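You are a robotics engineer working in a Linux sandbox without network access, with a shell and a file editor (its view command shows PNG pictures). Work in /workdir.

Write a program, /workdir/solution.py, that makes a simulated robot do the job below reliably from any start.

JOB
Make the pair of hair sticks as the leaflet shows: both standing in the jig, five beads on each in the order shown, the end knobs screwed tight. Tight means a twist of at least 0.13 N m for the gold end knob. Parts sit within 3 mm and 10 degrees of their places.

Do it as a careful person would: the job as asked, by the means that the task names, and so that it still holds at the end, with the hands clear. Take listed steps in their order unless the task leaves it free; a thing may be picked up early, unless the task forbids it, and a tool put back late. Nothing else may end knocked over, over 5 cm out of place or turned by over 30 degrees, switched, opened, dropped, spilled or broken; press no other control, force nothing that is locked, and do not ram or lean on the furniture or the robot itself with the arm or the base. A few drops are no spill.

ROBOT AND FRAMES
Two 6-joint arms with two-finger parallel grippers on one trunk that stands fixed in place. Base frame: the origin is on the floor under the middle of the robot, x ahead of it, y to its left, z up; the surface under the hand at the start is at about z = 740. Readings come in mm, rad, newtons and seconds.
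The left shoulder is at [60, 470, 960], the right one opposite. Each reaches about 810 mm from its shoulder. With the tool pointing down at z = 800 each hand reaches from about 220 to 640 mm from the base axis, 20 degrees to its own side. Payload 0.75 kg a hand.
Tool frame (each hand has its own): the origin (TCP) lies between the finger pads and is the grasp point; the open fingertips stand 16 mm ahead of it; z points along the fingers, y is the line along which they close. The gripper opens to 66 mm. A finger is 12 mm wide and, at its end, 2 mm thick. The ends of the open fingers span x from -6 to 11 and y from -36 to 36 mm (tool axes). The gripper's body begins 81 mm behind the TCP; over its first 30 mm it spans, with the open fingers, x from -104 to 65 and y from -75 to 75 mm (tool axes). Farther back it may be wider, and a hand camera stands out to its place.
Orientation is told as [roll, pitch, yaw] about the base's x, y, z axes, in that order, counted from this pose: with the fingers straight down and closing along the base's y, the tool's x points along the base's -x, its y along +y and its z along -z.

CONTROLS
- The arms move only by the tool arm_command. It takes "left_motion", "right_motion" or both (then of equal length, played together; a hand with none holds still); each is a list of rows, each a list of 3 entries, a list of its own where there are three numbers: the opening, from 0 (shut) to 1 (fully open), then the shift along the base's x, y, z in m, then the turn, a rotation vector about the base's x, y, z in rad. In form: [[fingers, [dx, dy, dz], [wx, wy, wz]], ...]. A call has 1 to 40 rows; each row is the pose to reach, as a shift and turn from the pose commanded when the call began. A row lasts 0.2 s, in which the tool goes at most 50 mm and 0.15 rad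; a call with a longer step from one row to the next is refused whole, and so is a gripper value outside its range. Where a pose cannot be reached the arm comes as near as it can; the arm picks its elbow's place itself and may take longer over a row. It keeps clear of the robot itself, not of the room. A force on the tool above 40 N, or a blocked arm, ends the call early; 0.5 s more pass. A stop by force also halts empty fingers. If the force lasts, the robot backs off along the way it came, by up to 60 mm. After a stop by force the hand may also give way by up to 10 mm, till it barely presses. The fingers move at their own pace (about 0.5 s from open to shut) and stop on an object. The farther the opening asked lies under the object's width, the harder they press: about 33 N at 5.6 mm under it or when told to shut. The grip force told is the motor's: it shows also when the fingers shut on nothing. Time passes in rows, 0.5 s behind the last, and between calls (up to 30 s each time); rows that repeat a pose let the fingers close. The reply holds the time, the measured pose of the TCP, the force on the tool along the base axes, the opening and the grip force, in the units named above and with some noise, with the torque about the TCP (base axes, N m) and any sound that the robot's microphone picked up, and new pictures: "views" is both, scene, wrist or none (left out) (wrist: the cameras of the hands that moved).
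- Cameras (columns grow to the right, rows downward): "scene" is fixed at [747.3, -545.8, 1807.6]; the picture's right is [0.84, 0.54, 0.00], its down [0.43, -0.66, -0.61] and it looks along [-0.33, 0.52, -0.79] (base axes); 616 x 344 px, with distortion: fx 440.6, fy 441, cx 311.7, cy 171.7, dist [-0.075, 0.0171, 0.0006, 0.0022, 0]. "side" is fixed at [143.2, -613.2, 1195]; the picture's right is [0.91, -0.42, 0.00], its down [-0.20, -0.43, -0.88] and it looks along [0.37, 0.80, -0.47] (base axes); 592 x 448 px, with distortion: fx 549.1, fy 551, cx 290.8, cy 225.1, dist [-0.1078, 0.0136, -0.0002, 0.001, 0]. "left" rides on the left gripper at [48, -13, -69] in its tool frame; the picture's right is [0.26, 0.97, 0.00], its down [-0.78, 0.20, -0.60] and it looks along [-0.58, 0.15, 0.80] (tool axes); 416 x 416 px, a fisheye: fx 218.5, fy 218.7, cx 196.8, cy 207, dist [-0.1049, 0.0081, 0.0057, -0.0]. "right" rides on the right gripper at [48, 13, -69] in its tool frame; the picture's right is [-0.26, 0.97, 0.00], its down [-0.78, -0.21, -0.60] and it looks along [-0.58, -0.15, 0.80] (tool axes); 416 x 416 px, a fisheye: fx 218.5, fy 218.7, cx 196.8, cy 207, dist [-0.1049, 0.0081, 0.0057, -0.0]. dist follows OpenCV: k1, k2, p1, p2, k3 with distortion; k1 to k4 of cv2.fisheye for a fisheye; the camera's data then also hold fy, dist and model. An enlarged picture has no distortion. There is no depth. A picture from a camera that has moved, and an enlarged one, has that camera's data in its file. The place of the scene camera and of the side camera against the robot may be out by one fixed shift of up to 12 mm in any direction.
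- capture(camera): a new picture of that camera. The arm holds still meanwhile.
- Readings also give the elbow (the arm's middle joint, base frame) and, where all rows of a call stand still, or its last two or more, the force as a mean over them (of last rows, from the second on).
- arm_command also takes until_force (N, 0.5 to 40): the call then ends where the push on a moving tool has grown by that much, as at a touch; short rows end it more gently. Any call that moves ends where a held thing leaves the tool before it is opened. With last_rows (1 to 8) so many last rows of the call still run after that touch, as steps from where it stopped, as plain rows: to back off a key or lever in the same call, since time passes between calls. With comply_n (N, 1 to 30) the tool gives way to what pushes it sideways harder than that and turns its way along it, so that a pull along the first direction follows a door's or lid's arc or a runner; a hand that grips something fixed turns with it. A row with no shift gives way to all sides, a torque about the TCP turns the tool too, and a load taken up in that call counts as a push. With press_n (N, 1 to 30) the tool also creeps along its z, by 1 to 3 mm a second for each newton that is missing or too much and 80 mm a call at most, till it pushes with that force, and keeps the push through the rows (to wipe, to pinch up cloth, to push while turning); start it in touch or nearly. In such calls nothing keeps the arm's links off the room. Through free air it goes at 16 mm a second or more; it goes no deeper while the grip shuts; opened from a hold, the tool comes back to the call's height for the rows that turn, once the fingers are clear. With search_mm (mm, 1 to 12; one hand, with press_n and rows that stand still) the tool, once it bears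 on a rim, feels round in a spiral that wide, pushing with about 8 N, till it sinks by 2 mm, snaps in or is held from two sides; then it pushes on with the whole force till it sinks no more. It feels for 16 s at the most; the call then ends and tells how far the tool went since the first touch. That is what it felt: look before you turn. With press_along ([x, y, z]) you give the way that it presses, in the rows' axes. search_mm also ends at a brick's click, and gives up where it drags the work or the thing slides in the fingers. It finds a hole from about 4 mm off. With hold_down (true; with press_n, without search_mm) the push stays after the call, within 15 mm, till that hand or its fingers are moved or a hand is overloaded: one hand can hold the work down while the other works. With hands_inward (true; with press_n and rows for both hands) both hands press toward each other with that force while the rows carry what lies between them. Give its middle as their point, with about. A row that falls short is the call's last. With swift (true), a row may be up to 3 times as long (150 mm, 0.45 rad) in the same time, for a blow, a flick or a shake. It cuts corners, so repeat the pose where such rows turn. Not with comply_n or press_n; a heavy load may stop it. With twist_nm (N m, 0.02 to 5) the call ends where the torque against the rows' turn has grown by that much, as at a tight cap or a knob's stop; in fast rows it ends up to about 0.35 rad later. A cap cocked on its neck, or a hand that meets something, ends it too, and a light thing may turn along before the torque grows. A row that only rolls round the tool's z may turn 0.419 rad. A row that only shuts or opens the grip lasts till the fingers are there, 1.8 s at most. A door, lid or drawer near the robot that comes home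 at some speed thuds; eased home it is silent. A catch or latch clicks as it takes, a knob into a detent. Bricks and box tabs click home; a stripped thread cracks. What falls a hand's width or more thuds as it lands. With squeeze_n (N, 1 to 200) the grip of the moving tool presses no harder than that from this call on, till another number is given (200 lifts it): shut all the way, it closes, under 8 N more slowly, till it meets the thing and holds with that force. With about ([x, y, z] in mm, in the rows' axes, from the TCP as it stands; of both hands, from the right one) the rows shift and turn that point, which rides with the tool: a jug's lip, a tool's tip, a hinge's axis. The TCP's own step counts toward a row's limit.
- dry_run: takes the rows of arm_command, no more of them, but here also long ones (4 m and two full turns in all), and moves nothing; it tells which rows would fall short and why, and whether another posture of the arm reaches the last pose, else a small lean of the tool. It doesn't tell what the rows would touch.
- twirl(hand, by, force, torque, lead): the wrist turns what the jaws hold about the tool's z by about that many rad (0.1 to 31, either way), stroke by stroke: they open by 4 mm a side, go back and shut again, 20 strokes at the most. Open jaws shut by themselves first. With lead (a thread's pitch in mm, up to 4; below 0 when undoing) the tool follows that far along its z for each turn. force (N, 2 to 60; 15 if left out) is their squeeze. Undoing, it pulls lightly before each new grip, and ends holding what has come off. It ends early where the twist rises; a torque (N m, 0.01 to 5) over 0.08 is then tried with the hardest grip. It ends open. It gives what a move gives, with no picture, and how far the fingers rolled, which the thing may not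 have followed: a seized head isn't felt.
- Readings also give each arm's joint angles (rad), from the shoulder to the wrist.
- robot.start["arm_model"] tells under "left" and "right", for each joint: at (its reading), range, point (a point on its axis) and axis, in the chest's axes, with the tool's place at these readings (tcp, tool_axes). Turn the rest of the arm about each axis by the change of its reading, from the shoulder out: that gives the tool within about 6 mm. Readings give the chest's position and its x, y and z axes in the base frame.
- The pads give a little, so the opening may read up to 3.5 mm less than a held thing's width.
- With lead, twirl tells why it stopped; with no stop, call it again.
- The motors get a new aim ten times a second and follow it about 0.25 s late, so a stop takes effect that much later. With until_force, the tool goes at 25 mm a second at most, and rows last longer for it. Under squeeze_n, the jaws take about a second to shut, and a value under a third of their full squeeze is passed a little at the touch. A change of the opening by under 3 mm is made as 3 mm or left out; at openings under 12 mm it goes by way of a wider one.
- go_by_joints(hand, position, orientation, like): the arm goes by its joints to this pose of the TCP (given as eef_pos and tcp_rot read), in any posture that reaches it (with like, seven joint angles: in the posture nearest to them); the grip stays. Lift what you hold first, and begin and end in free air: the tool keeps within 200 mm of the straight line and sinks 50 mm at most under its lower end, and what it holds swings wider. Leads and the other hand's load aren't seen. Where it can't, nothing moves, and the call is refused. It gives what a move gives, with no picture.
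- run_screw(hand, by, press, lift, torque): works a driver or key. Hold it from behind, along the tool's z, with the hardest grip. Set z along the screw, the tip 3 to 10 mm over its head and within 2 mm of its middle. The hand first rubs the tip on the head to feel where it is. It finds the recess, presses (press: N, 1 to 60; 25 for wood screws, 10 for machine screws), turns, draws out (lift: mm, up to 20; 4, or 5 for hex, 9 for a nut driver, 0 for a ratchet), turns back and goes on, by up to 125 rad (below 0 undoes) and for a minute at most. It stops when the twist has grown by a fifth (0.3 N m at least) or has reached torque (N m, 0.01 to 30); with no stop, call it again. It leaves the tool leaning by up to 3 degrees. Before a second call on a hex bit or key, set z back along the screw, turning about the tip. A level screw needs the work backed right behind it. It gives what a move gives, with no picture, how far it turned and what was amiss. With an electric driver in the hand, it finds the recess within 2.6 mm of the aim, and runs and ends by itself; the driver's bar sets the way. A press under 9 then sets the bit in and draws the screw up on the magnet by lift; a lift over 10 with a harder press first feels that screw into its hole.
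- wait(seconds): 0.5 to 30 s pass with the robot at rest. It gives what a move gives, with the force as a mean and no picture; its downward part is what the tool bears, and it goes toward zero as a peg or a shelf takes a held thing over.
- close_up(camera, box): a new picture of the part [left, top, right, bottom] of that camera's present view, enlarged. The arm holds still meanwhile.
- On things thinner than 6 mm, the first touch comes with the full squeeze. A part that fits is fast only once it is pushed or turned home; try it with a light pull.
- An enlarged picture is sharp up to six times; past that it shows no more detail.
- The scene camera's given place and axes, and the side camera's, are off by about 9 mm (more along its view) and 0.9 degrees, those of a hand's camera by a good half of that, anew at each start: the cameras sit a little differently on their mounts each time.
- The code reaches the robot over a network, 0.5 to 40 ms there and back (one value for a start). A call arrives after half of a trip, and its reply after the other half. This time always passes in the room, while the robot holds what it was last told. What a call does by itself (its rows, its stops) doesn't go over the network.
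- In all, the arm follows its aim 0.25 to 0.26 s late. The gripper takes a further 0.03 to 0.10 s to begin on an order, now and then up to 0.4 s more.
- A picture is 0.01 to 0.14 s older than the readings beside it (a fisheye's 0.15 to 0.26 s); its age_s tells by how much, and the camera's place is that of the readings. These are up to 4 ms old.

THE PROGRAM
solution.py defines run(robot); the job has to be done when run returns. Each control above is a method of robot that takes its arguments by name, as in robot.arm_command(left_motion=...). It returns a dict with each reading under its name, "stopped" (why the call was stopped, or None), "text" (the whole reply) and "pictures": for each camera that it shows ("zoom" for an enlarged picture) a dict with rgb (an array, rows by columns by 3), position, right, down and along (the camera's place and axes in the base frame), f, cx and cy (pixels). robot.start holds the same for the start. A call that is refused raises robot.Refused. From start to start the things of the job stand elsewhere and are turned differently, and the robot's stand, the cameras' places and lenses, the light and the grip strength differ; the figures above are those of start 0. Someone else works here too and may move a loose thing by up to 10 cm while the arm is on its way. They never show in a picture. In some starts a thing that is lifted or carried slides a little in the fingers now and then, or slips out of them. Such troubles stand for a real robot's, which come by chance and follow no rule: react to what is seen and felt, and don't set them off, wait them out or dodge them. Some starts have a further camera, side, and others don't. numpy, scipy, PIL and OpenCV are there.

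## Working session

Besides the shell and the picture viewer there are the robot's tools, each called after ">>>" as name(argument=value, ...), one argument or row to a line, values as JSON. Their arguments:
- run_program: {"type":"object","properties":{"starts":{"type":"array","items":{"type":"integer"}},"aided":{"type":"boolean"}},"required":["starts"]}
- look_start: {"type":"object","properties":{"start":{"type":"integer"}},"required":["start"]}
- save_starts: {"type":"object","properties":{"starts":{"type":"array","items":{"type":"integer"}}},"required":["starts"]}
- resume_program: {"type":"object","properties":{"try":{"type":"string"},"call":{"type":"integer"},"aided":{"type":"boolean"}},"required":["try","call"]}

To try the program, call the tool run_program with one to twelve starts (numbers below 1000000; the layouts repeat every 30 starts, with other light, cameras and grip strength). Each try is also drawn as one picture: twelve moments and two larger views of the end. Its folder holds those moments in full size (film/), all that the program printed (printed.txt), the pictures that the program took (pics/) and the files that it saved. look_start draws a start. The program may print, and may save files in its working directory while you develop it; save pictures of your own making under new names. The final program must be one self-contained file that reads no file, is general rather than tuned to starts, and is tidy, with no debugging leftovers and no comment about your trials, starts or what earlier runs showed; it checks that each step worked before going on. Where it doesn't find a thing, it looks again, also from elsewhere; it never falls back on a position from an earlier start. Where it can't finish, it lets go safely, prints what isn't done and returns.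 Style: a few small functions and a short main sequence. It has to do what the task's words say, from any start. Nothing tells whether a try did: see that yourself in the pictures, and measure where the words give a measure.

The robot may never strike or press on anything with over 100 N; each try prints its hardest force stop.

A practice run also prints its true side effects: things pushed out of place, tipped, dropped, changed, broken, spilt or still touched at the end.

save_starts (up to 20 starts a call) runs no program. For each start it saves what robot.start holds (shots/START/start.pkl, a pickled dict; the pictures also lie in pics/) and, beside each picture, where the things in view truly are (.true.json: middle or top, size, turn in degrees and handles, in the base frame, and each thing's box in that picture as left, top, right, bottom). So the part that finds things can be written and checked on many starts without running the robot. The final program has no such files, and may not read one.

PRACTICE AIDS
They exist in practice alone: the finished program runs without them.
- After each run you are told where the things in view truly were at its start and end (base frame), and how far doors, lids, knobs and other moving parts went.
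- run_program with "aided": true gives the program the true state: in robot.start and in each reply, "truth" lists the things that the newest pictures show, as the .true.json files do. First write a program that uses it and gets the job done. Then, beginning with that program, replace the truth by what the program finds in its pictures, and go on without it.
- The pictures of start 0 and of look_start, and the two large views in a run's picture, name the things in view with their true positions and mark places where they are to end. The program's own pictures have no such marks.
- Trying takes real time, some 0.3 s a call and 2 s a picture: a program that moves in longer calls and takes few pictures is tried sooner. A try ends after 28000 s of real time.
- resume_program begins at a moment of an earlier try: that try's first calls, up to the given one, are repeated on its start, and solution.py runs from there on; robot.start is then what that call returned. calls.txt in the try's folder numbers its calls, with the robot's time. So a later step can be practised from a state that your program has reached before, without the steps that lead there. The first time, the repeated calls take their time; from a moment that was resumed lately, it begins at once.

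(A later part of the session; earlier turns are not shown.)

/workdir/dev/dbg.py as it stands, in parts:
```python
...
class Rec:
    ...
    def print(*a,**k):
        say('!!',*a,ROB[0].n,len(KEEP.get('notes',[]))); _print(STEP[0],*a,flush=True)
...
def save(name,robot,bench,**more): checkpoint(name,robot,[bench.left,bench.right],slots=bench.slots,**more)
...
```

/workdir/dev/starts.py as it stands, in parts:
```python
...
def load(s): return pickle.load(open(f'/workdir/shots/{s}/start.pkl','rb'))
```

```bash
cd /workdir; sed -n 520,990p dev/job.py
```

```text
def grasp_of(kind, pose, rotation):
    """The tool's pose that grips a bead or knob by its waist, with the fingertips just off the ground."""
    lean, across = lean_of(rotation), 4 * np.sin(lean_of(rotation))
    rise = kind.waist * pose[1][2, 2] + rise_of(kind, pose[1])
    ahead = FINGERTIP - (rise - 1.8 - 6 * abs(np.sin(lean)) + across * np.sin(lean)) / np.cos(lean)
    return along(pose, kind.waist) - rotation @ (across, 0, ahead), rotation


def best_attitude(arm, poses, opening, obstacles):
    """Of some poses of the tool, the first that leaves the most room; None if none is reached with room enough."""
    best, most = None, 2.0
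    for position, rotation in poses:
        postures = [arm.posture(position + rise * Z, rotation, play=6.0) for rise in (0, HOVER)]
        if all(joints is not None for joints in postures):
            room = min(10.0, *(arm.clearance(joints, opening, obstacles) for joints in postures))
            if room > most + 1:
                best, most = rotation, room
            if most >= 9:
                break
    return best


def attitudes(arm, place, leans):
    return [attitude(arm.heading_to(place) + arm.slant + swing * side, lean)
            for swing in np.arange(0, 2.8, 0.3) for lean in leans for side in (1, -1)]


def plan_grasp(arm, kind, pose, rotations, obstacles):
    return best_attitude(arm, [grasp_of(kind, pose, rotation) for rotation in rotations], kind.width + 14, obstacles)


def plan_hover(bench, kind, place, obstacles):
    for arm in bench.arms_for(place):
        rotation = plan_grasp(arm, kind, (place + 8 * Z, UPRIGHT), attitudes(arm, place, LEANS), obstacles)
        if rotation is not None:
            return arm, rotation
    raise Trouble(f"there is no room over the {kind.name}")


def part_in_hand(arm, kind, held):
    """Looks how a bead or knob sits between the fingers; a picture tells only half of how far off it is."""
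    check_grip(arm, kind.width, kind.name)
    guess = in_base(arm, held)
    view = arm.look_closely(guess[0], 18)
    (place, axes), share = fit_outline(view, kind.body, guess, 4.0, 1.5, 0.05, marks=kind.hole)
    note('held', view, kind.body, (place, axes), share)
    if share < 0.5:
        raise Trouble(f"the {kind.name} has shifted in the {arm.side} hand")
    ray = unit(place - view.origin)
    place = place + 0.5 * ray * ((guess[0] - place) @ ray)
    say('held', held[0], in_tool(arm, (place, axes))[0], axes[:, 2], round(share, 2), arm.width)
    return in_tool(arm, (place, axes))


def take_part(bench, arm, kind, pose, rotation, obstacles):
    """Grips a bead or knob and lifts it; returns its pose in the tool."""
    planned, pose = pose[1][:, 2], inspect(bench, arm, kind, pose, rotation, obstacles)
    if max(planned @ pose[1][:, 2] * way for way in ways_up(kind)) < np.cos(0.35):
        raise Trouble(f"the {kind.name} does not lie as it did")
    arm.move((grasp_of(kind, pose, rotation)[0] + 14 * Z, rotation), step=8.0)
    view = arm.look_closely(pose[0], 18)
    pose, share = fit_outline(view, kind.body, pose, 4.0, 3.0, tint=tint_of(kind.hue), marks=kind.hole)
    note('near', view, kind.body, pose, share)
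    say('near', pose[0], round(share, 2))
    if share < 0.5:
        raise Trouble(f"the {kind.name} is no longer where it was")
    arm.approach(*grasp_of(kind, pose, rotation), within=0.9)
    held = in_tool(arm, pose)
    say('at', arm.position - grasp_of(kind, pose, rotation)[0], held[0])
    pinch(arm, kind.width, kind.name, HOVER)
    held = held[0] * (1, 0, 1), held[1]
    part_in_hand(arm, kind, held)
    return held


def bare_places(bench):
    """Places by the jig where the table is bare and both arms reach, those with most room round them first."""
    middle = np.r_[bench.jig[:2], TABLE] - (120, 20, 0)
    plan = plan_of(look_at(bench, bench.left, middle), TABLE)
    wood = np.median(plan[np.linalg.norm(MAP[..., :2] - middle[:2], axis=-1) < 60], axis=0)
    other = np.float32(np.linalg.norm((mean_around(plan, 4.0) - wood) * (0.4, 1, 1), axis=-1) > 0.13)

    def room(place):
        return min(place[0] - NEAR_EDGE, *(length((place - slot)[:2]) - 45 for slot in bench.slots), 85)

    places = [place for place in MAP[::8, ::8][mean_around(other, 40.0)[::8, ::8] < 0.002] + TABLE * Z
              if room(place) > 30 and place[0] < bench.jig[0] + 20
              and all(arm.reaches(place, attitude(arm.heading_to(place), 0.6)) for arm in bench.arms_for(place))]
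    return sorted(places, key=lambda place: length(place - middle) - 4 * room(place))[:120]


def moves(arm, kind, pose):
    """Ways to move a bead or knob: the attitudes to take it in, and the turn that rights it as far as can be."""
    if tilt_of(pose) < 0.15:
        yield from ((attitudes(arm, pose[0], [lean]), UPRIGHT) for lean in LEANS)
        return
    tops = [pose[1][:, 2] * way for way in ways_up(kind)]
    for residue in (0.0, 0.3):
        for top, way, lean in itertools.product(tops, (-1, 1), (0.3, 0.0, 0.5, -0.3, 0.75, -0.6)):
            swing = way * max(0.0, np.arccos(top[2]) - residue)
            if -0.62 < lean + swing < 0.76:
                rotation = attitude(heading_of(way * top), lean)
                yield [rotation], turn(-rotation[:, 1] * swing)
    yield [attitude(heading_of(way * tops[0]), lean) for lean in (0.0, 0.3, -0.3) for way in (1, -1)], UPRIGHT


def plan_move(bench, kind, pose, obstacles, places, leans):
    """An arm, its attitude for taking a bead or knob, and where and how it sets it down for the left hand."""
    for arm in bench.arms_for(pose[0]):
        for rotations, righting in moves(arm, kind, pose):
            taking = plan_grasp(arm, kind, pose, rotations, obstacles)
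            for place in places if taking is not None else ():
                goal = place + kind.height / 2 * Z, UPRIGHT
                settings = attitudes(arm, place, [lean_of(righting @ taking)])
                if abs((righting @ pose[1])[2, 2]) < 0.5:
                    settings.sort(key=lambda setting: (setting @ taking.T @ pose[1][:, 2]) @ (place - arm.shoulder))
                setting = plan_grasp(arm, kind, goal, settings, obstacles)
                if setting is not None and plan_grasp(
                        bench.left, kind, goal, attitudes(bench.left, place, leans), obstacles) is not None:
                    return arm, taking, setting, place
    raise Trouble(f"there is no room to move the {kind.name}")


def bring(bench, kind, pose, obstacles, places, leans):
    """Stands a bead or knob where the left hand can take it at one of these leans; returns its pose there."""
    arm, taking, setting, place = plan_move(bench, kind, pose, obstacles, places, leans)
    held = take_part(bench, arm, kind, pose, taking, obstacles)
    middle = place + rise_of(kind, setting @ held[1]) * Z
    arm.travel(*carrying(held, middle + HOVER * Z, setting), obstacles)
    check_grip(arm, kind.width, kind.name)
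    set_down(arm, *carrying(held, middle, setting))
    return identify(arm, kind, middle)


def fetch(bench, kind, near, leans):
    """Gets a bead or knob upright into the left hand, at one of these leans; returns its pose in the tool."""
    places = bare_places(bench)
    pose, obstacles = find_part(bench, kind, bench.last_seen.get(kind.name, near))
    for _ in range(4):
        rotation = plan_grasp(bench.left, kind, pose, attitudes(bench.left, pose[0], leans), obstacles)
        if rotation is not None and tilt_of(pose) < 0.15:
            return take_part(bench, bench.left, kind, pose, rotation, obstacles)
        pose = bring(bench, kind, pose, obstacles, places, leans)
        if tilt_of(pose) < 0.15:
            places = [place for place in places if length(place - pose[0]) > 30]
    raise Trouble(f"the {kind.name} will not stand where the left hand can take it")


def line_up(bench, kind, held, pin):
    """Brings a held bead or knob over a pin, and measures anew where that is."""
    arm, tip, sights = bench.left, bench.tip(pin), []
    rotation = turn(Z * wrapped(arm.heading_to(tip) - heading_of(arm.rotation[:, 1]) + np.pi / 2)) @ arm.rotation
    over = carrying(held, tip + (kind.height / 2 + 22) * Z, rotation)[0]
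    arm.travel(over + 22 * rotation[:, 1] + 12 * Z, rotation, bench.obstacles)
    for sideways in (-22, 0, -12, 12, 30, -30, 0):
        with suppress(Trouble):
            sights.append(sight_stick(arm, (tip - PIN_TIP * Z, UPRIGHT), PIN_TIP))
        for three in itertools.combinations(sights, 3):
            with suppress(Trouble):
                bench.slots[pin] += triangulate(three, 0.006) - tip
                say('tip', bench.tip(pin), bench.tip(pin) - tip, len(sights), [round(length(np.cross(bench.tip(pin) - v.origin, v.rays(p))), 2) for v, p in sights])
                return rotation
        arm.move((over + sideways * rotation[:, 1], rotation), step=10.0)
    raise Trouble("the tip of the pin is not to be made out")


def on_tip(kind, held, tip, rotation):
    """The tool's pose that stands a held bead or knob upright on the tip of a pin."""
    return carrying(held, tip + kind.height / 2 * Z, aligning(rotation @ held[1][:, 2], Z) @ rotation)


def bead_place(bench, pin, index):
    stack = sum(bead.height for bead in BEADS[:index]) + BEADS[index].height / 2
    return bench.tip(pin) + (COLLAR_TOP - PIN_TIP + stack) * Z


def thread_bead(bench, pin, index):
    arm, kind = bench.left, BEADS[index]
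    held = fetch(bench, kind, bench.jig - (40, 240, 0), leans_over(arm, bench.tip(pin)))
    rotation = line_up(bench, kind, held, pin)
    position, rotation = on_tip(kind, part_in_hand(arm, kind, held), bench.tip(pin), rotation)
    over = ease_in(arm, position, rotation, 11.0)
    way = bench.tip(pin)[2] + kind.height / 2 - bead_place(bench, pin, index)[2]
    arm.move((over - min(way - 2, 45) * Z, rotation), step=5.0, learn=0.0)
    say('down', arm.position - over, arm.force, arm.width)
    let_go(arm)
    arm.move((over + 25 * Z, rotation), step=8.0, learn=0.0)
    if not bead_is_on(bench, pin, index):
        raise Trouble(f"the {kind.name} is not on its pin")


def stands_at(bench, pin, kind, place):
    """Whether a bead or knob of this kind is seen uppermost at a place on a pin."""
    view = look_down_on(bench, pin, place)
    pose, share = fit_outline(view, kind.body, (place, UPRIGHT), 4.0, np.array([1.0, 1.0, 3.0]), marks=kind.hole, tries=6)
    colour = colour_at(view, place, kind.width / 2)
    note('on ' + kind.name, view, kind.body, pose, share)
    say('on pin', pose[0] - place, round(share, 2), colour)
    return share > 0.35 and length(pose[0] - place) < 5 and has_hue(colour, kind.hue, 0.4)


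def bead_is_on(bench, pin, index):
    return stands_at(bench, pin, BEADS[index], bead_place(bench, pin, index))


# ---------------------------------------------------------------- knobs

def swung(pose, centre, angle, rise=0.0):
    """A pose of the tool, turned about the upright line through a centre and raised."""
    return centre + turn(Z * angle) @ (pose[0] - centre) + rise * Z, turn(Z * angle) @ pose[1]


def swing(arm, pose, centre, angle, learn=0.0, **options):
    """Leads the tool round the upright line through a centre, till it is that far round from the pose."""
    start = turn_between(pose[1], arm.rotation)[2]
    angles = np.linspace(start, angle, int(abs(angle - start) / 0.115) + 2)[1:]
    arm.move(*(swung(pose, centre, step) for step in angles), learn=learn, **options)


def knob_over_bead(arm, held):
    """How much higher a knob between the fingers stands over the last bead than when it is screwed home."""
    kind, knob = BEADS[-1], in_base(arm, part_in_hand(arm, KNOB, held))[0]
    place = knob - (KNOB_HOME + PIN_TIP - COLLAR_TOP - sum(bead.height for bead in BEADS) + kind.height / 2) * Z
    view = arm.look_closely(place - 6 * Z, 22)
    pose, share = fit_outline(view, kind.body, (place - 6 * Z, UPRIGHT), 11.0, np.array([0.5, 0.5, 6.0]),
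                              tint=tint_of(kind.hue), tries=3)
    note('under', view, kind.body, pose, share)
    say('gap', place - pose[0], round(share, 2))
    return place[2] - pose[0][2] if share > 0.3 else np.inf


def watch(bench, tip):
    """Stands the right hand where its camera sees the tip of a pin past the left hand's fingers."""
    arm = bench.right
    for lean, distance in ((0.55, 215), (0.65, 250), (0.75, 300)):
        rotation = attitude(bench.left.heading_to(tip) + 2.1 - arm.slant / 8, lean)
        position = tip + distance * rotation @ unit(arm.mount[0])
        if arm.posture(position, rotation, play=3.0) is not None:
            break
    arm.opening = FULL_OPENING
    arm.travel(position, rotation, bench.obstacles)


def knob_in_hand(bench, held, tip):
    """How a knob sits in the left hand, from where the cameras of both hands see it against the tip of a pin."""
    (place, axes), sights = in_base(bench.left, part_in_hand(bench.left, KNOB, held)), []
    for arm, reach, tint in ((bench.left, 2.0, None), (bench.right, 9.0, tint_of(GOLD))):
        view, pixel = sight_stick(arm, (tip - PIN_TIP * Z, UPRIGHT), PIN_TIP, reach)
        error = view.origin + view.rays(pixel) * length(tip - view.origin) - tip
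        view = arm.look_closely(place + error, 18)
        (seen, _), share = fit_outline(view, KNOB.body, (place + error, axes), 4.0, 3.0, tint=tint, tries=3)
        note('knob', view, KNOB.body, (seen, axes), share)
        if share < 0.3:
            raise Trouble(f"the {arm.side} camera does not see the end knob over its pin")
        sights.append((view, view.project(seen)))
        view.origin = view.origin - error
    say('stereo', triangulate(sights) - place, error, round(share, 2))
    return in_tool(bench.left, (triangulate(sights), axes))


def set_on_tip(arm, position, axes):
    """Presses a knob on a pin, well centred: a pin that is jerked aside throws its beads about."""
    for _ in range(6):
        arm.approach(position + 4 * Z, axes, within=0.5)
        arm.dip(max(1.0, arm.position[2] - position[2] - 1.2))
        say('poised', arm.position - position)
        if length((arm.position - position)[:2]) < 0.7:
            break
    arm.dip(max(1.0, arm.position[2] - position[2] + 4.5))
    say('press', arm.position - position)


def start_knob(bench, pin):
    """Sets a knob on a pin and gives it a first turn; it has caught when a light pull lifts the stick too."""
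    arm = bench.left
    held = fetch(bench, KNOB, bench.jig + (70, 220, 0), leans_over(arm, bench.tip(pin), 0.8))
    bench.thread_left = RUN_DOWN
    for _ in range(4):
        rotation, tip = line_up(bench, KNOB, held, pin), bench.tip(pin)
        watch(bench, tip)
        held = knob_in_hand(bench, held, tip)
        position, axes = on_tip(KNOB, held, tip, rotation)
        set_on_tip(arm, position, axes)
        pressing = position - 4.5 * Z, axes
        swing(arm, pressing, tip, -0.8)
        arm.move(swung(pressing, tip, -0.8, 16.0), step=3.0, learn=0.0)
        if knob_over_bead(arm, held) < 7.5:
            arm.move(swung(pressing, tip, -0.8, 1.5), step=3.0, learn=0.0)
            let_go(arm)
            return shift_by(arm, 35 * Z)
        arm.move(swung(pressing, tip, 0.0, 25.0))
    raise Trouble("the end knob does not catch on the thread")


def knob_is_on(bench, pin):
    return stands_at(bench, pin, KNOB, bench.tip(pin) + (KNOB_LOOSE + KNOB_HOME) / 2 * Z)


def plan_strokes(bench, pin):
    """A grip on a knob that stands on its pin, and how far the hand can swing either way from there."""
    arm, tip = bench.left, bench.tip(pin)
    rotation = attitude(arm.heading_to(tip), leans_over(arm, tip, 0.8)[0])
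    grip = grasp_of(KNOB, (tip + (KNOB_HOME + 1.5) * Z, UPRIGHT), rotation)
    others = bench.obstacles[np.linalg.norm(bench.obstacles[:, :2] - tip[:2], axis=1) > 20]
    for reach in np.arange(1.4, 0.3, -0.1):
        poses = [swung(grip, tip, angle, 5.0) for angle in np.linspace(-reach, reach, 9)]
        postures = [arm.posture(*pose, play=3.0) for pose in poses]
        if (reach < 0.85 or arm.reaches(*poses[0], 28.0)) and all(
                joints is not None and arm.clearance(joints, 32.0, others) > 10 for joints in postures):
            return grip, reach
    raise Trouble("there is no room to turn the end knob")


def grip_knob(arm, grip, tip, angle):
    swing(arm, grip, tip, angle, learn=0.4)
    miss = arm.position - swung(grip, tip, angle)[0]
    if length(miss) > 2:
        arm.approach(*swung(grip, tip, angle))
    say('grip', miss, arm.position - swung(grip, tip, angle)[0])
    arm.grip(0)
    check_grip(arm, KNOB.width, KNOB.name)


def stroke(arm, grip, tip, reach):
    """Turns a knob clockwise by twice the reach at most; tells whether it has come to its seat."""
    grip_knob(arm, grip, tip, reach)
    swing(arm, grip, tip, -reach, twist_nm=SEATING)
    seated = "torque" in str(arm.reply["stopped"])
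    say('stroke', round(reach, 2), round(turn_between(grip[1], arm.rotation)[2], 2), seated, arm.width)
    let_go(arm)
    return seated


def run_down(bench, grip, tip, reach):
    """Turns a knob to its seat. The last strokes are short, as a seated knob rolls out of fingers that turn on."""
    while bench.thread_left > -12:
        size = float(np.clip(bench.thread_left / 2, SHORT, reach))
        bench.thread_left -= 2 * size
        if all(stroke(bench.left, grip, tip, part) for part in (size, SHORT)):
            break
    bench.thread_left = 0.0


def wrench(arm, grip, tip):
    """One quick, short twist, which turns a knob harder than a slow one; returns the torque that is left at its end."""
    grip_knob(arm, grip, tip, FLICK)
    arm.flick(swung(grip, tip, 0.0), swung(grip, tip, -FLICK))
    roll_axis = arm.forward(arm.joints)[1][:, 2]
    twist = arm.reply[arm.side + "_ft_torque"] @ roll_axis / roll_axis[2]
    say('wrench', twist, arm.reply["stopped"], arm.width, arm.position - swung(grip, tip, -FLICK)[0], arm.force)
    let_go(arm)
    return twist


def rise_of_knob(arm, grip, tip, angle):
    """How far a knob on its pin is from being home, as seen from one side."""
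    grip_knob(arm, grip, tip, angle)
    rise = knob_over_bead(arm, ((tip + KNOB_HOME * Z - grip[0]) @ grip[1], grip[1].T))
    let_go(arm)
    return rise


def tighten_knob(bench, pin):
    """Screws a knob home and tight. A last stroke twists its stick against the slot's walls, which stands it upright."""
    arm, tip = bench.left, bench.tip(pin)
    grip, reach = plan_strokes(bench, pin)
    arm.opening = 30.0
    arm.travel(grip[0] + 35 * Z, grip[1], bench.obstacles)
    arm.approach(*grip)
    run_down(bench, grip, tip, reach)
    twist = max(wrench(arm, grip, tip) for _ in range(12))
    rise = min(rise_of_knob(arm, grip, tip, way * min(reach, 0.8)) for way in (1, -1))
    stroke(arm, grip, tip, SHORT / 2)
    shift_by(arm, 35 * Z)
    if rise > 1.5:
        raise Trouble("the end knob is not screwed home")
    if twist < TIGHT:
        print("The end knob is seated, but the fingers slipped on it before they felt the full twist.")


def screw_on_knob(bench, pin):
    if bench.thread_left is None or not knob_is_on(bench, pin):
        start_knob(bench, pin)
    tighten_knob(bench, pin)
    bench.thread_left = None


# ---------------------------------------------------------------- the job

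def calibrate(bench):
    bench.park(bench.right)
    for arm in (bench.left, bench.right):
        matches = fit_offsets(arm, survey(arm))
        say('matches', matches, arm.offsets * 1000)
        arm.move(stations(arm)[0])
        if matches < 300:
            raise Trouble(f"the {arm.side} camera sees too little to calibrate its arm")


def recover(bench):
    """Draws the hands away from the sticks, and puts back whatever they still hold."""
    for arm in (bench.left, bench.right):
        if arm.taken_at is None and arm.opening == 0:
            let_go(arm)
        if any(length((arm.position - slot)[:2]) < 25 and arm.position[2] < JIG_TOP + 150 for slot in bench.slots):
            shift_by(arm, (JIG_TOP + 160 - arm.position[2]) * Z)
        if arm.taken_at is not None and arm.width > 4:
            position, rotation, lift = arm.taken_at
            arm.travel(position + lift * Z, rotation, bench.obstacles)
            set_down(arm, position, rotation)
        elif arm.taken_at is not None:
            let_go(arm)


def emptied_at_jig(bench):
    arm = bench.left
    return (arm.taken_at is None or arm.width < 4) and any(
        length((arm.position - slot)[:2]) < 75 and arm.position[2] < JIG_TOP + 190 for slot in bench.slots)


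def attempt(bench, step, is_done, *details):
    """Does a step; where it goes wrong, looks how things stand and begins it afresh."""
    for bench.setbacks, slant in enumerate(SLANTS):
        bench.left.slant = bench.right.slant = slant
        try:
            maybe_done = bench.setbacks and is_done and emptied_at_jig(bench)
            recover(bench)
            if not (maybe_done and is_done(bench, *details)):
                step(bench, *details)
            bench.last_seen.clear()
            return True
        except (Trouble, bench.left.robot.Refused, ValueError, cv2.error) as trouble:
            oops()
            print(f"Trying again: {trouble}.")
    return False


def steps():
    """The steps in the leaflet's order: (what it is, how to do it, how to see that it is done, details)."""
    pins = list(enumerate(("right", "left")))
    yield "calibrating the arms", calibrate, None
    yield "finding the jig", find_jig, None
    for pin, side in pins:
        yield f"standing the {side} stick in the jig", insert_stick, stick_is_in, pin
    for (index, kind), (pin, side) in itertools.product(enumerate(BEADS), pins):
        yield f"threading the {side} {kind.name}", thread_bead, bead_is_on, pin, index
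    for pin, side in pins:
        yield f"screwing on the {side} end knob", screw_on_knob, None, pin


def clear_hands(bench):
    for arm in (bench.left, bench.right):
        bench.park(arm)


def run(robot):
    bench, to_do = Bench(robot), list(steps())
    while to_do and attempt(bench, *to_do[0][1:]):
        to_do.pop(0)
    if not attempt(bench, clear_hands, None):
        print("Not done: clearing the hands.")
    for name, *_ in to_do:
        print(f"Not done: {name}.")
```

```bash
cd /workdir; cat dev/vision.py; cat dev/mk.sh; cat dev/final.py
```

```text
# ---------------------------------------------------------------- outlines

def lathe(profile, sides=36):
    """Points on a body of revolution about z, from its (height, radius) pairs."""
    return np.array([radius * level(angle) + height * Z for height, radius in profile
                     for angle in np.arange(sides) * 2 * np.pi / sides])


def slab(profile):
    """The corners of a body with oblong sections along z, from its (height, thickness, width) triples."""
    return np.array([(x * thickness / 2, y * width / 2, height)
                     for height, thickness, width in profile for x in (-1, 1) for y in (-1, 1)])


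def outline(view, parts):
    """Points on the outline of some convex parts, and its outward normals in the picture."""
    facing = aligning(Z, sum(unit(part - view.origin).mean(0) for part in parts))

    def flat(points):
        local = (points - view.origin) @ facing
        return np.float32(local[:, :2] / local[:, 2:] * view.focal[0])

    hulls = [cv2.convexHull(flat(part), returnPoints=False)[:, 0] for part in parts]
    rings = [part[np.r_[hull, hull[0]]] for part, hull in zip(parts, hulls)]
    points, normals = [], []
    for ring in rings:
        run = np.r_[0, np.cumsum(np.linalg.norm(np.diff(unit(ring - view.origin), axis=0), axis=1))] * view.focal[0]
        rim, next_to = (np.column_stack([np.interp(np.arange(0.5, run[-1], 3.0) - back, run, ring[:, k])
                                         for k in range(3)]) for back in (0.0, 0.3))
        free = view.shows(rim, 4)
        for other in rings:
            if other is not ring:
                contour = flat(other)
                free[free] = [cv2.pointPolygonTest(contour, p, True) < -1 for p in flat(rim[free]).tolist()]
        points.append(rim[free])
        normals.append(unit(view.project(rim[free]) - view.project(next_to[free])) @ [[0, -1], [1, 0]])
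    return np.vstack(points), np.vstack(normals)


def colours(rgb):
    """The logarithms of brightness, of red to green and of blue to green."""
    red, green, blue = np.moveaxis(np.log(np.float32(rgb) + 20), -1, 0)
    return np.stack([(red + green + blue) / 3, red - green, blue - green], axis=-1)


def slopes(view, blur):
    """The gradients of a picture's colours against its grain, as an array (row, column, channel, xy)."""
    layers = colours(cv2.GaussianBlur(np.float32(view.rgb), (0, 0), blur))
    grain = 0.005 + 0.5 * np.exp(-layers[..., :1, None])
    return np.stack(np.gradient(layers, axis=(1, 0)), axis=-1) * blur / grain


def edge_strength(across, tint):
    """How much the colour changes outwards: in any way, or by losing the given tint."""
    return np.linalg.norm(across * (0.75, 1, 1), axis=-1) if tint is None else np.maximum(0, -across @ tint)


def likely_shifts(view, pixels, normals, reach, tint):
    """The shifts in pixels, within reach, at which an outline agrees with the picture's edges, the best first."""
    field = slopes(view, 3.0)
    field = field / (np.linalg.norm(field, axis=(2, 3), keepdims=True) + (2.5 if tint is None else 8.0))
    field = np.pad(field, [(reach, reach), (reach, reach), (0, 0), (0, 0)])
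    score = sum(edge_strength(field[row:row + 2 * reach + 1:2, column:column + 2 * reach + 1:2] @ normal, tint)
                ** (2 if tint is None else 1) for (column, row), normal in zip(np.rint(pixels).astype(int), normals))
    return [np.array(at[::-1]) * 2 - reach for at in peaks(score, -1.0, 5)]


def nearest_edges(field, pixels, normals, reach, tint):
    """How far along each normal the clearest edge lies, and how clear it is (0 to 1)."""
    steps = np.arange(-2 * reach, 2 * reach + 0.1, 0.25)
    places = np.float32(pixels[:, None] + steps[:, None] * normals[:, None])
    strength = edge_strength(sum(cv2.remap(field[..., k].copy(), places, None, cv2.INTER_CUBIC)
                                 * normals[:, None, None, k] for k in range(2)), tint)
    edges = strength * (strength >= np.roll(strength, 1, 1)) * (strength >= np.roll(strength, -1, 1))
    edges[:, [0, -1]] = 0
    clear = edges ** 2 / (edges ** 2 + 4)
    best = np.argmax(clear * np.exp(-0.5 * (steps / reach) ** 2), axis=1)
    return np.column_stack([steps[best], clear[np.arange(len(best)), best]])


def fit_outline(view, parts, pose, reach, spread, tilt=0.0, within=np.inf, tint=None, marks=(), tries=1):
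    """Fits convex parts to a picture's edges, from a guess at their pose that may be reach mm off.

    spread (mm along x, y, z) and tilt (rad about them) say how firmly the guess is held; only the
    outline within so many mm of the parts' origin counts. Returns the pose and the share found.
    """
    def placed(values):
        return pose[0] + values[:3] * spread, turn(values[3:] * tilt) @ pose[1]

    def rim(values, group):
        position, axes = placed(values)
        points, normals = outline(view, [position + part @ axes.T for part in group])
        near = np.linalg.norm(points - position, axis=1) < within
        return (points[near] - position) @ axes, view.project(points[near]), normals[near]

    def misses(values, own, pixels, normals, gaps):
        position, axes = placed(values)
        return np.sum((view.project(position + own @ axes.T) - pixels) * normals, axis=1) - gaps

    def drawn(values, edges, weights, soft):
        return least_squares(lambda v: np.r_[weights * soft * np.arctan(misses(v, *edges) / soft) / 3, v], values).x

    def refined(values):
        for search in (max(5.0, 0.8 * scale), max(3.0, 0.4 * scale), 3.0, 2.0):
            rims = [(rim(values, parts), tint)] + [(rim(values, [mark]), None) for mark in marks]
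            if min(len(own) for (own, _, _), _ in rims) < 4:
                return pose, 0.0
            gaps, clear = np.vstack([nearest_edges(field, *points[1:], search, shade) for points, shade in rims]).T
            edges = *map(np.vstack, zip(*(points for points, _ in rims))), gaps
            values = drawn(values, edges, clear, search / 2)
        return placed(values), float(np.mean(clear / (1 + (misses(values, *edges) / (1.3 + 0.1 * scale)) ** 4)))

    field, scale, first = slopes(view, 1.2), view.scale(pose[0]), rim(np.zeros(6), parts)
    if len(first[0]) < 4:
        return pose, 0.0
    return best_fit(refined(drawn(np.zeros(6), (*first, first[2] @ shift), 1.0, 50.0))
                    for shift in likely_shifts(view, *first[1:], int(reach * scale), tint)[:tries])


def best_fit(fits):
    return max(fits, key=lambda fit: fit[1])


# ---------------------------------------------------------------- maps

MAP_STEP = 1.5
MAP = np.stack(np.meshgrid(np.arange(120, 760, MAP_STEP), np.arange(-480, 600, MAP_STEP), [0.0], indexing="ij"),
               axis=-1)[:, :, 0]


def plan_of(view, height):
    """The colours of a picture, redrawn as a map of the plane at that height; dark where it shows nothing."""
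    points = MAP + height * Z
    seen = view.shows(points) & (unit(view.origin - points)[..., 2] > 0.55)
    return colours(cv2.remap(view.rgb, np.float32(view.project(points)), None, cv2.INTER_LINEAR) * seen[..., None])


def mean_around(plan, radius):
    steps = np.arange(-int(radius / MAP_STEP), int(radius / MAP_STEP) + 1) * MAP_STEP
    disc = np.float32(np.hypot(*np.meshgrid(steps, steps)) <= radius)
    return cv2.filter2D(plan, -1, disc / disc.sum())


def shifted(plan, offset):
    """The map as it is at that offset from each place."""
    return np.roll(plan, -np.rint(offset[:2] / MAP_STEP).astype(int), (0, 1))


def peaks(score, least, window=15):
    """The indices of a map's peaks, highest first."""
    tops = np.argwhere((score >= cv2.dilate(score, np.ones((window, window)))) & (score > least))
    return sorted(map(tuple, tops), key=lambda at: -score[at])


def spots(view, height, radius, least=0.08):
    """(place, colour, colour around it) of the patches that differ from their ground on every side, clearest first."""
    plan = plan_of(view, height)
    inside, near = mean_around(plan, 0.75 * radius), mean_around(plan, 0.4 * radius)
    around = np.array([shifted(near, (radius + 7) * level(angle)) for angle in np.arange(12) * np.pi / 6])
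    ground = np.median(around, axis=0)
    away = (inside - ground) / (np.linalg.norm(inside - ground, axis=-1, keepdims=True) + 1e-3)
    contrast = mean_around(np.sum((inside - around) * away, axis=-1).min(axis=0), 0.4 * radius)
    return [(MAP[at] + height * Z, inside[at], ground[at]) for at in peaks(contrast, least)]


def has_hue(colour, hue, leeway):
    """Whether a colour has about this hue; the hue None stands for white or grey."""
    if hue is None:
        return length(colour[1:]) < 0.8 * leeway
    return length(colour[1:]) > 0.2 and unit(colour[1:]) @ level(hue)[:2] > np.cos(leeway)


def colour_at(view, place, radius):
    """The usual colour within the radius of a place."""
    size = max(3, int(1.4 * radius * view.scale(place)))
    patch = cv2.getRectSubPix(view.rgb, (size, size), tuple(view.project(place)))
    return np.median(colours(patch), axis=(0, 1))


def spill(view, parts, colour):
    """The share of a thin band outside some parts' outline that is nearer to their colour than to the ground's."""
    points, normals = outline(view, parts)
    if len(points) == 0:
        return 1.0
    pixels = view.project(points) + np.array([1.0, 7.0])[:, None, None] * view.scale(points[0]) * normals
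    band, ground = colours(cv2.remap(view.rgb, np.float32(pixels), None, cv2.INTER_LINEAR, borderMode=cv2.BORDER_REPLICATE))
    to_thing, to_ground = (np.linalg.norm((band - other) * (0.3, 1, 1), axis=1)
                           for other in (colour, np.median(ground, axis=0)))
    return float(np.mean(to_thing < 1.5 * to_ground))


def tint_of(hue):
    """Weights on the colours that set a thing of this hue off from grey, from wood and from shadows."""
    return None if hue is None else np.r_[0.1, level(hue)[:2]]
#!/bin/bash
cd /workdir; cat dev/core.py dev/vision.py $(ls dev/job.py 2>/dev/null) dev/dbg.py dev/$1.py > solution.py; python3 -c "import ast;ast.parse(open('/workdir/solution.py').read())"
import re,ast
head='''"""Makes the pair of hair sticks: stands both in the jig, threads five beads on each and screws on the end knobs.

The arms' readings are first calibrated against the hand cameras. Every thing is then found and measured in
pictures, every step is checked by sight or feel, and a step that has not worked is begun afresh.
"""
'''
s=''.join(open(f'/workdir/dev/{n}.py').read() for n in ('core','vision','job'))
s=s.replace("except Trouble as trouble:\n                say(trouble)\n","except Trouble:\n")
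s='\n'.join(l for l in s.split('\n') if not re.match(r'\s*(say|note|oops)\(',l))
s=head+s
ast.parse(s)
assert not re.search(r'\b(say|note|oops)\(',s)
open('/workdir/tmp/final.py','w').write(s)
print(len(s.split('\n')),'lines; longest',max(map(len,s.split('\n'))))
```

```bash
cd /workdir; ls runs/075_start255/pics | grep png | tr '\n' ' ' | cut -c1-4000; echo; sed -n 385,505p runs/075_start255/calls.txt | cut -c1-160
```

```text
000_left.png 000_right.png 000_scene.png 000_side.png 004_left.png 007_left.png 009_left.png 012_left.png 014_left.png 017_left.png 019_left.png 022_left.png 024_left.png 027_left.png 029_left.png 032_left.png 034_left.png 037_left.png 041_right.png 043_right.png 046_right.png 048_right.png 051_right.png 053_right.png 056_right.png 058_right.png 061_right.png 063_right.png 066_right.png 068_right.png 071_right.png 073_right.png 077_left.png 080_left.png 081_zoom.png 082_zoom.png 084_left.png 085_zoom.png 086_zoom.png 090_right.png 093_right.png 094_zoom.png 095_zoom.png 097_right.png 098_zoom.png 099_zoom.png 105_zoom.png 107_zoom.png 111_left.png 112_zoom.png 113_zoom.png 114_zoom.png 119_zoom.png 120_zoom.png 121_zoom.png 131_zoom.png 132_zoom.png 139_zoom.png 140_zoom.png 142_zoom.png 143_zoom.png 159_zoom.png 163_zoom.png 165_zoom.png 168_left.png 170_zoom.png 171_zoom.png 172_zoom.png 176_zoom.png 177_zoom.png 178_zoom.png 186_zoom.png 187_zoom.png 193_zoom.png 194_zoom.png 196_zoom.png 197_zoom.png 211_zoom.png 213_left.png 216_right.png 217_zoom.png 218_zoom.png 222_zoom.png 224_zoom.png 227_zoom.png 232_zoom.png 241_zoom.png 245_zoom.png 248_zoom.png 255_zoom.png 257_zoom.png 259_zoom.png 261_zoom.png 262_zoom.png 277_zoom.png 279_left.png 282_right.png 283_zoom.png 284_zoom.png 287_zoom.png 291_zoom.png 293_zoom.png 298_zoom.png 308_zoom.png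 312_zoom.png 315_zoom.png 320_zoom.png 322_zoom.png 324_zoom.png 326_zoom.png 327_zoom.png 335_zoom.png 337_left.png 340_right.png 341_zoom.png 342_zoom.png 345_zoom.png 349_zoom.png 352_zoom.png 359_zoom.png 361_zoom.png 363_zoom.png 365_zoom.png 366_zoom.png 382_zoom.png 384_left.png 387_right.png 388_zoom.png 392_zoom.png 394_zoom.png 396_zoom.png 401_zoom.png 409_zoom.png 414_zoom.png 416_zoom.png 429_zoom.png 431_zoom.png 433_zoom.png 436_zoom.png 437_zoom.png 444_zoom.png 446_left.png 449_right.png 450_zoom.png 451_zoom.png 454_zoom.png 459_zoom.png 461_zoom.png 474_zoom.png 476_zoom.png 478_zoom.png 480_zoom.png 481_zoom.png 491_zoom.png 493_left.png 496_right.png 497_zoom.png 500_zoom.png 503_left.png 507_right.png 508_zoom.png 509_zoom.png 512_zoom.png 515_left.png 518_right.png 519_zoom.png 520_zoom.png 523_zoom.png 527_left.png 530_right.png 531_zoom.png 532_zoom.png 535_zoom.png 538_left.png 541_right.png 542_zoom.png 546_zoom.png 549_left.png 552_right.png 553_zoom.png 554_zoom.png 557_zoom.png 559_zoom.png 562_left.png 566_right.png 567_zoom.png 568_zoom.png 569_zoom.png 572_zoom.png 575_left.png 578_right.png 579_zoom.png 580_zoom.png 583_zoom.png 

385 872.1 s arm_command
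386 872.1 s close_up
387 872.6 s close_up
388 874.4 s arm_command
389 876.8 s arm_command
390 879.3 s arm_command
391 882.4 s arm_command
392 883.5 s arm_command
393 886.8 s arm_command
394 886.8 s close_up
395 890.2 s arm_command
396 890.2 s capture
397 896.5 s arm_command
398 902.3 s arm_command
399 902.3 s capture
400 902.6 s close_up
401 902.7 s close_up
402 904.1 s arm_command
403 908.7 s arm_command
404 908.7 s close_up
405 913.0 s arm_command
406 914.4 s arm_command
407 920.1 s arm_command
408 920.1 s close_up
409 922.6 s arm_command
410 922.6 s close_up
411 924.5 s arm_command
412 927.0 s arm_command
413 928.7 s arm_command
414 930.8 s arm_command
415 932.5 s arm_command
416 934.6 s arm_command
417 936.4 s arm_command
418 938.9 s arm_command
419 940.6 s arm_command
420 943.1 s arm_command
421 944.4 s arm_command
422 946.9 s arm_command
423 947.0 s close_up
424 953.4 s arm_command
425 953.4 s close_up
426 956.5 s arm_command
427 956.5 s close_up
428 959.1 s arm_command
429 959.1 s close_up
430 959.7 s close_up
431 961.6 s arm_command
432 963.9 s arm_command
433 965.6 s arm_command
434 967.9 s arm_command
435 970.4 s arm_command
436 973.6 s arm_command
437 974.9 s arm_command
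438 978.2 s arm_command
439 978.2 s close_up
440 983.0 s arm_command
441 983.0 s capture
442 989.2 s arm_command
443 995.2 s arm_command
444 995.2 s capture
445 995.5 s close_up
446 998.1 s arm_command
447 1002.4 s arm_command
448 1002.4 s close_up
449 1010.8 s arm_command
450 1016.9 s arm_command
451 1016.9 s capture
452 1023.2 s arm_command
453 1028.9 s arm_command
454 1029.0 s capture
455 1029.2 s close_up
456 1031.2 s close_up
457 1032.7 s arm_command
458 1038.7 s arm_command
459 1038.7 s close_up
460 1047.6 s arm_command
461 1053.5 s arm_command
462 1053.5 s capture
463 1059.6 s arm_command
464 1065.8 s arm_command
465 1065.8 s capture
466 1066.1 s close_up
467 1068.1 s close_up
468 1069.6 s arm_command
469 1073.6 s arm_command
470 1073.6 s close_up
471 1082.2 s arm_command
472 1088.6 s arm_command
473 1088.6 s capture
474 1095.1 s arm_command
475 1101.0 s arm_command
476 1101.0 s capture
477 1101.4 s close_up
478 1103.7 s close_up
479 1105.3 s arm_command
480 1110.6 s arm_command
481 1110.7 s close_up
482 1118.0 s arm_command
483 1123.7 s arm_command
484 1123.8 s capture
485 1129.6 s arm_command
486 1135.6 s arm_command
487 1135.6 s capture
488 1135.9 s close_up
489 1138.2 s arm_command
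490 1142.0 s arm_command
491 1142.0 s close_up
492 1151.0 s arm_command
493 1157.3 s arm_command
494 1157.3 s capture
495 1163.8 s arm_command
496 1170.2 s arm_command
497 1170.2 s capture
498 1170.6 s close_up
499 1173.0 s close_up
500 1174.6 s arm_command
501 1179.8 s arm_command
502 1179.8 s close_up
503 1185.3 s arm_command
504 1185.3 s close_up
505 1193.2 s arm_command
```

```bash
cd /workdir; python3 - <<'E'
from PIL import Image, ImageDraw
names=['000_right','216_right','340_right','387_right','449_right','496_right','497_zoom','500_zoom']
W=480
im=Image.new('RGB',(W*4,W*2))
for i,n in enumerate(names):
    a=Image.open(f'runs/075_start255/pics/{n}.png').convert('RGB').resize((W,W))
    ImageDraw.Draw(a).text((5,5),n,fill=(255,0,0))
    im.paste(a,((i%4)*W,(i//4)*W))
im.save('tmp/f255.png')
E
```

```text
(no output)
```

View /workdir/tmp/f255.png

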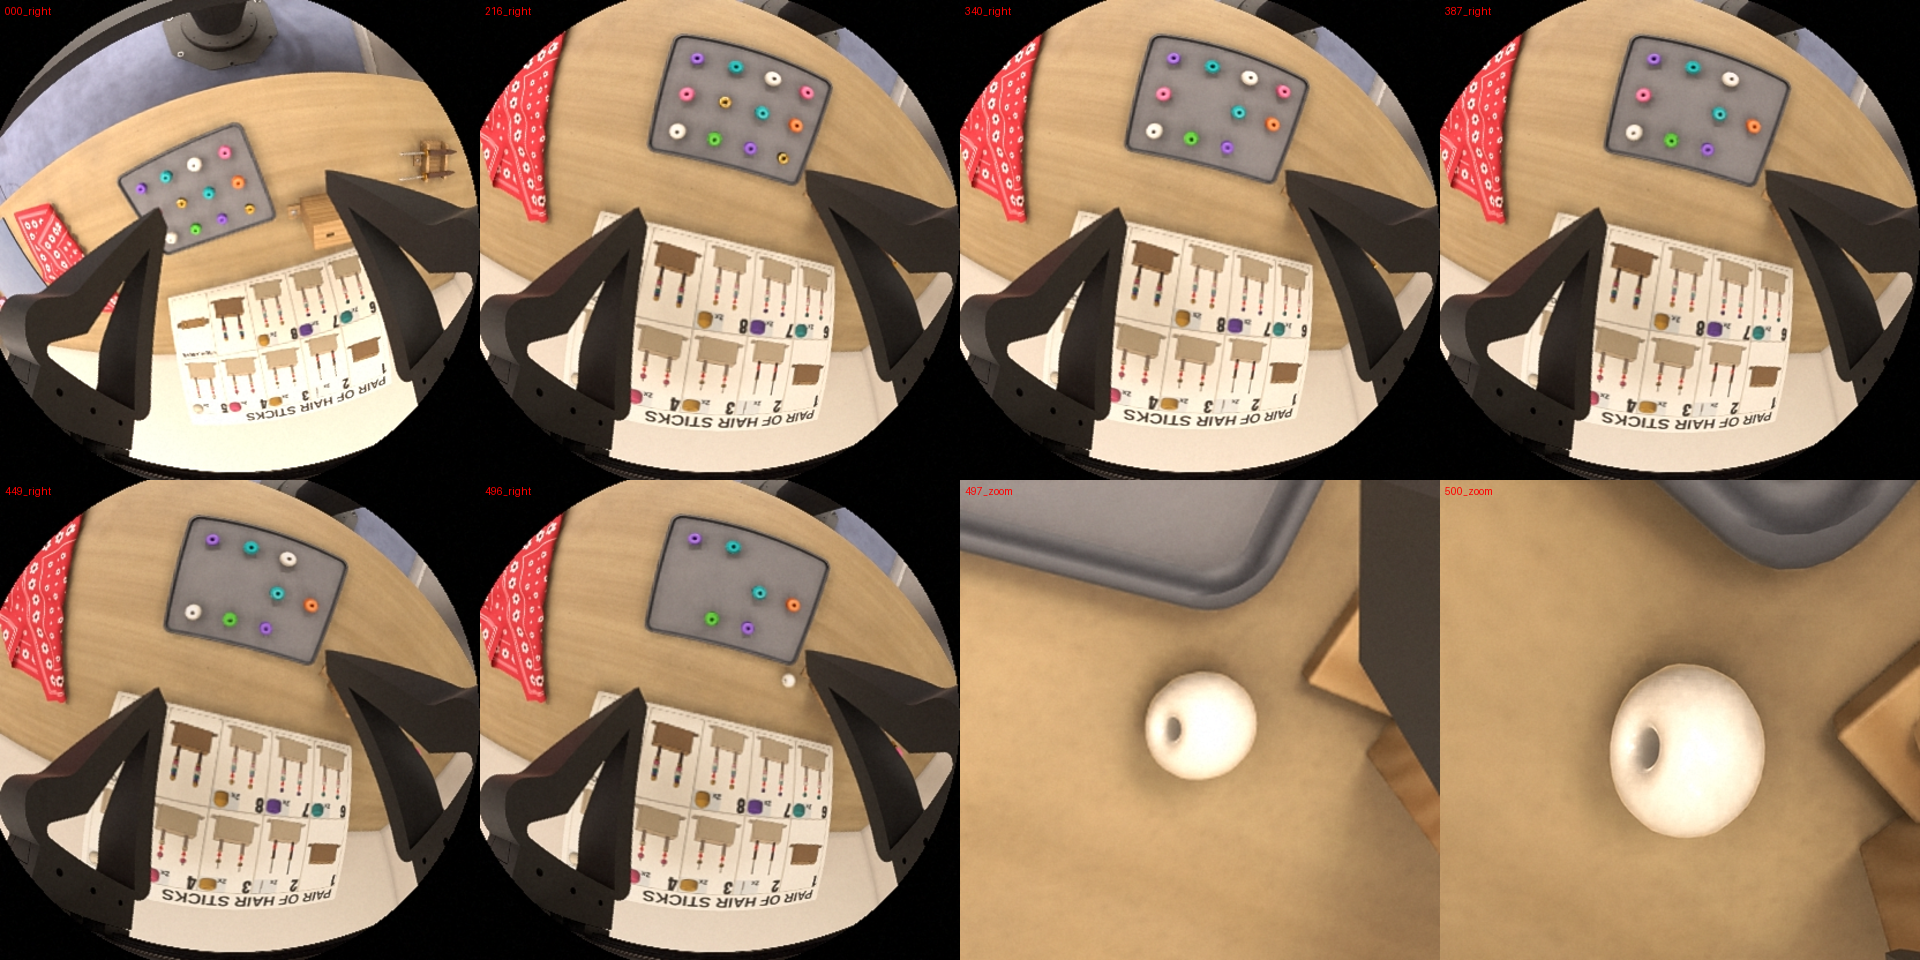

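```bash
cd /workdir; python3 - <<'E'
from PIL import Image, ImageDraw
import json
names=['450_zoom','451_zoom','454_zoom','459_zoom','461_zoom','474_zoom','476_zoom','481_zoom','491_zoom','493_left']
W=380
im=Image.new('RGB',(W*5,W*2))
for i,n in enumerate(names):
    a=Image.open(f'runs/075_start255/pics/{n}.png').convert('RGB').resize((W,W))
    ImageDraw.Draw(a).text((5,5),n,fill=(255,0,0))
    im.paste(a,((i%5)*W,(i//5)*W))
    j=json.load(open(f'runs/075_start255/pics/{n}.json'))
    import numpy as np
    p=np.array(j['position']);al=np.array(j['along'])
    print(n,np.round(p),np.round(al,2),np.round(p+al*(752-p[2])/al[2]))
im.save('tmp/f255.png')
E
```

```text
450_zoom [ 437. -183. 1057.] [ 0.54  0.21 -0.82] [ 638. -103.  752.]
451_zoom [ 437. -183. 1057.] [ 0.54  0.21 -0.82] [ 638. -103.  752.]
454_zoom [ 355. -159.  869.] [ 0.58  0.37 -0.72] [450. -99. 752.]
459_zoom [353. -57. 840.] [ 0.58 -0.74 -0.33] [ 509. -255.  752.]
461_zoom [353. -57. 809.] [ 0.59 -0.74 -0.33] [ 453. -182.  752.]
474_zoom [350. -56. 826.] [ 0.58 -0.74 -0.34] [ 479. -220.  752.]
476_zoom [ 463.  107. 1021.] [ 0.77 -0.54 -0.34] [1076. -318.  752.]
481_zoom [ 451.   90. 1012.] [ 0.77 -0.54 -0.33] [1055. -334.  752.]
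491_zoom [ 453.   91. 1013.] [ 0.78 -0.54 -0.32] [1083. -349.  752.]
493_left [ 382.   97. 1045.] [ 0.48 -0.37 -0.8 ] [557. -38. 752.]
```

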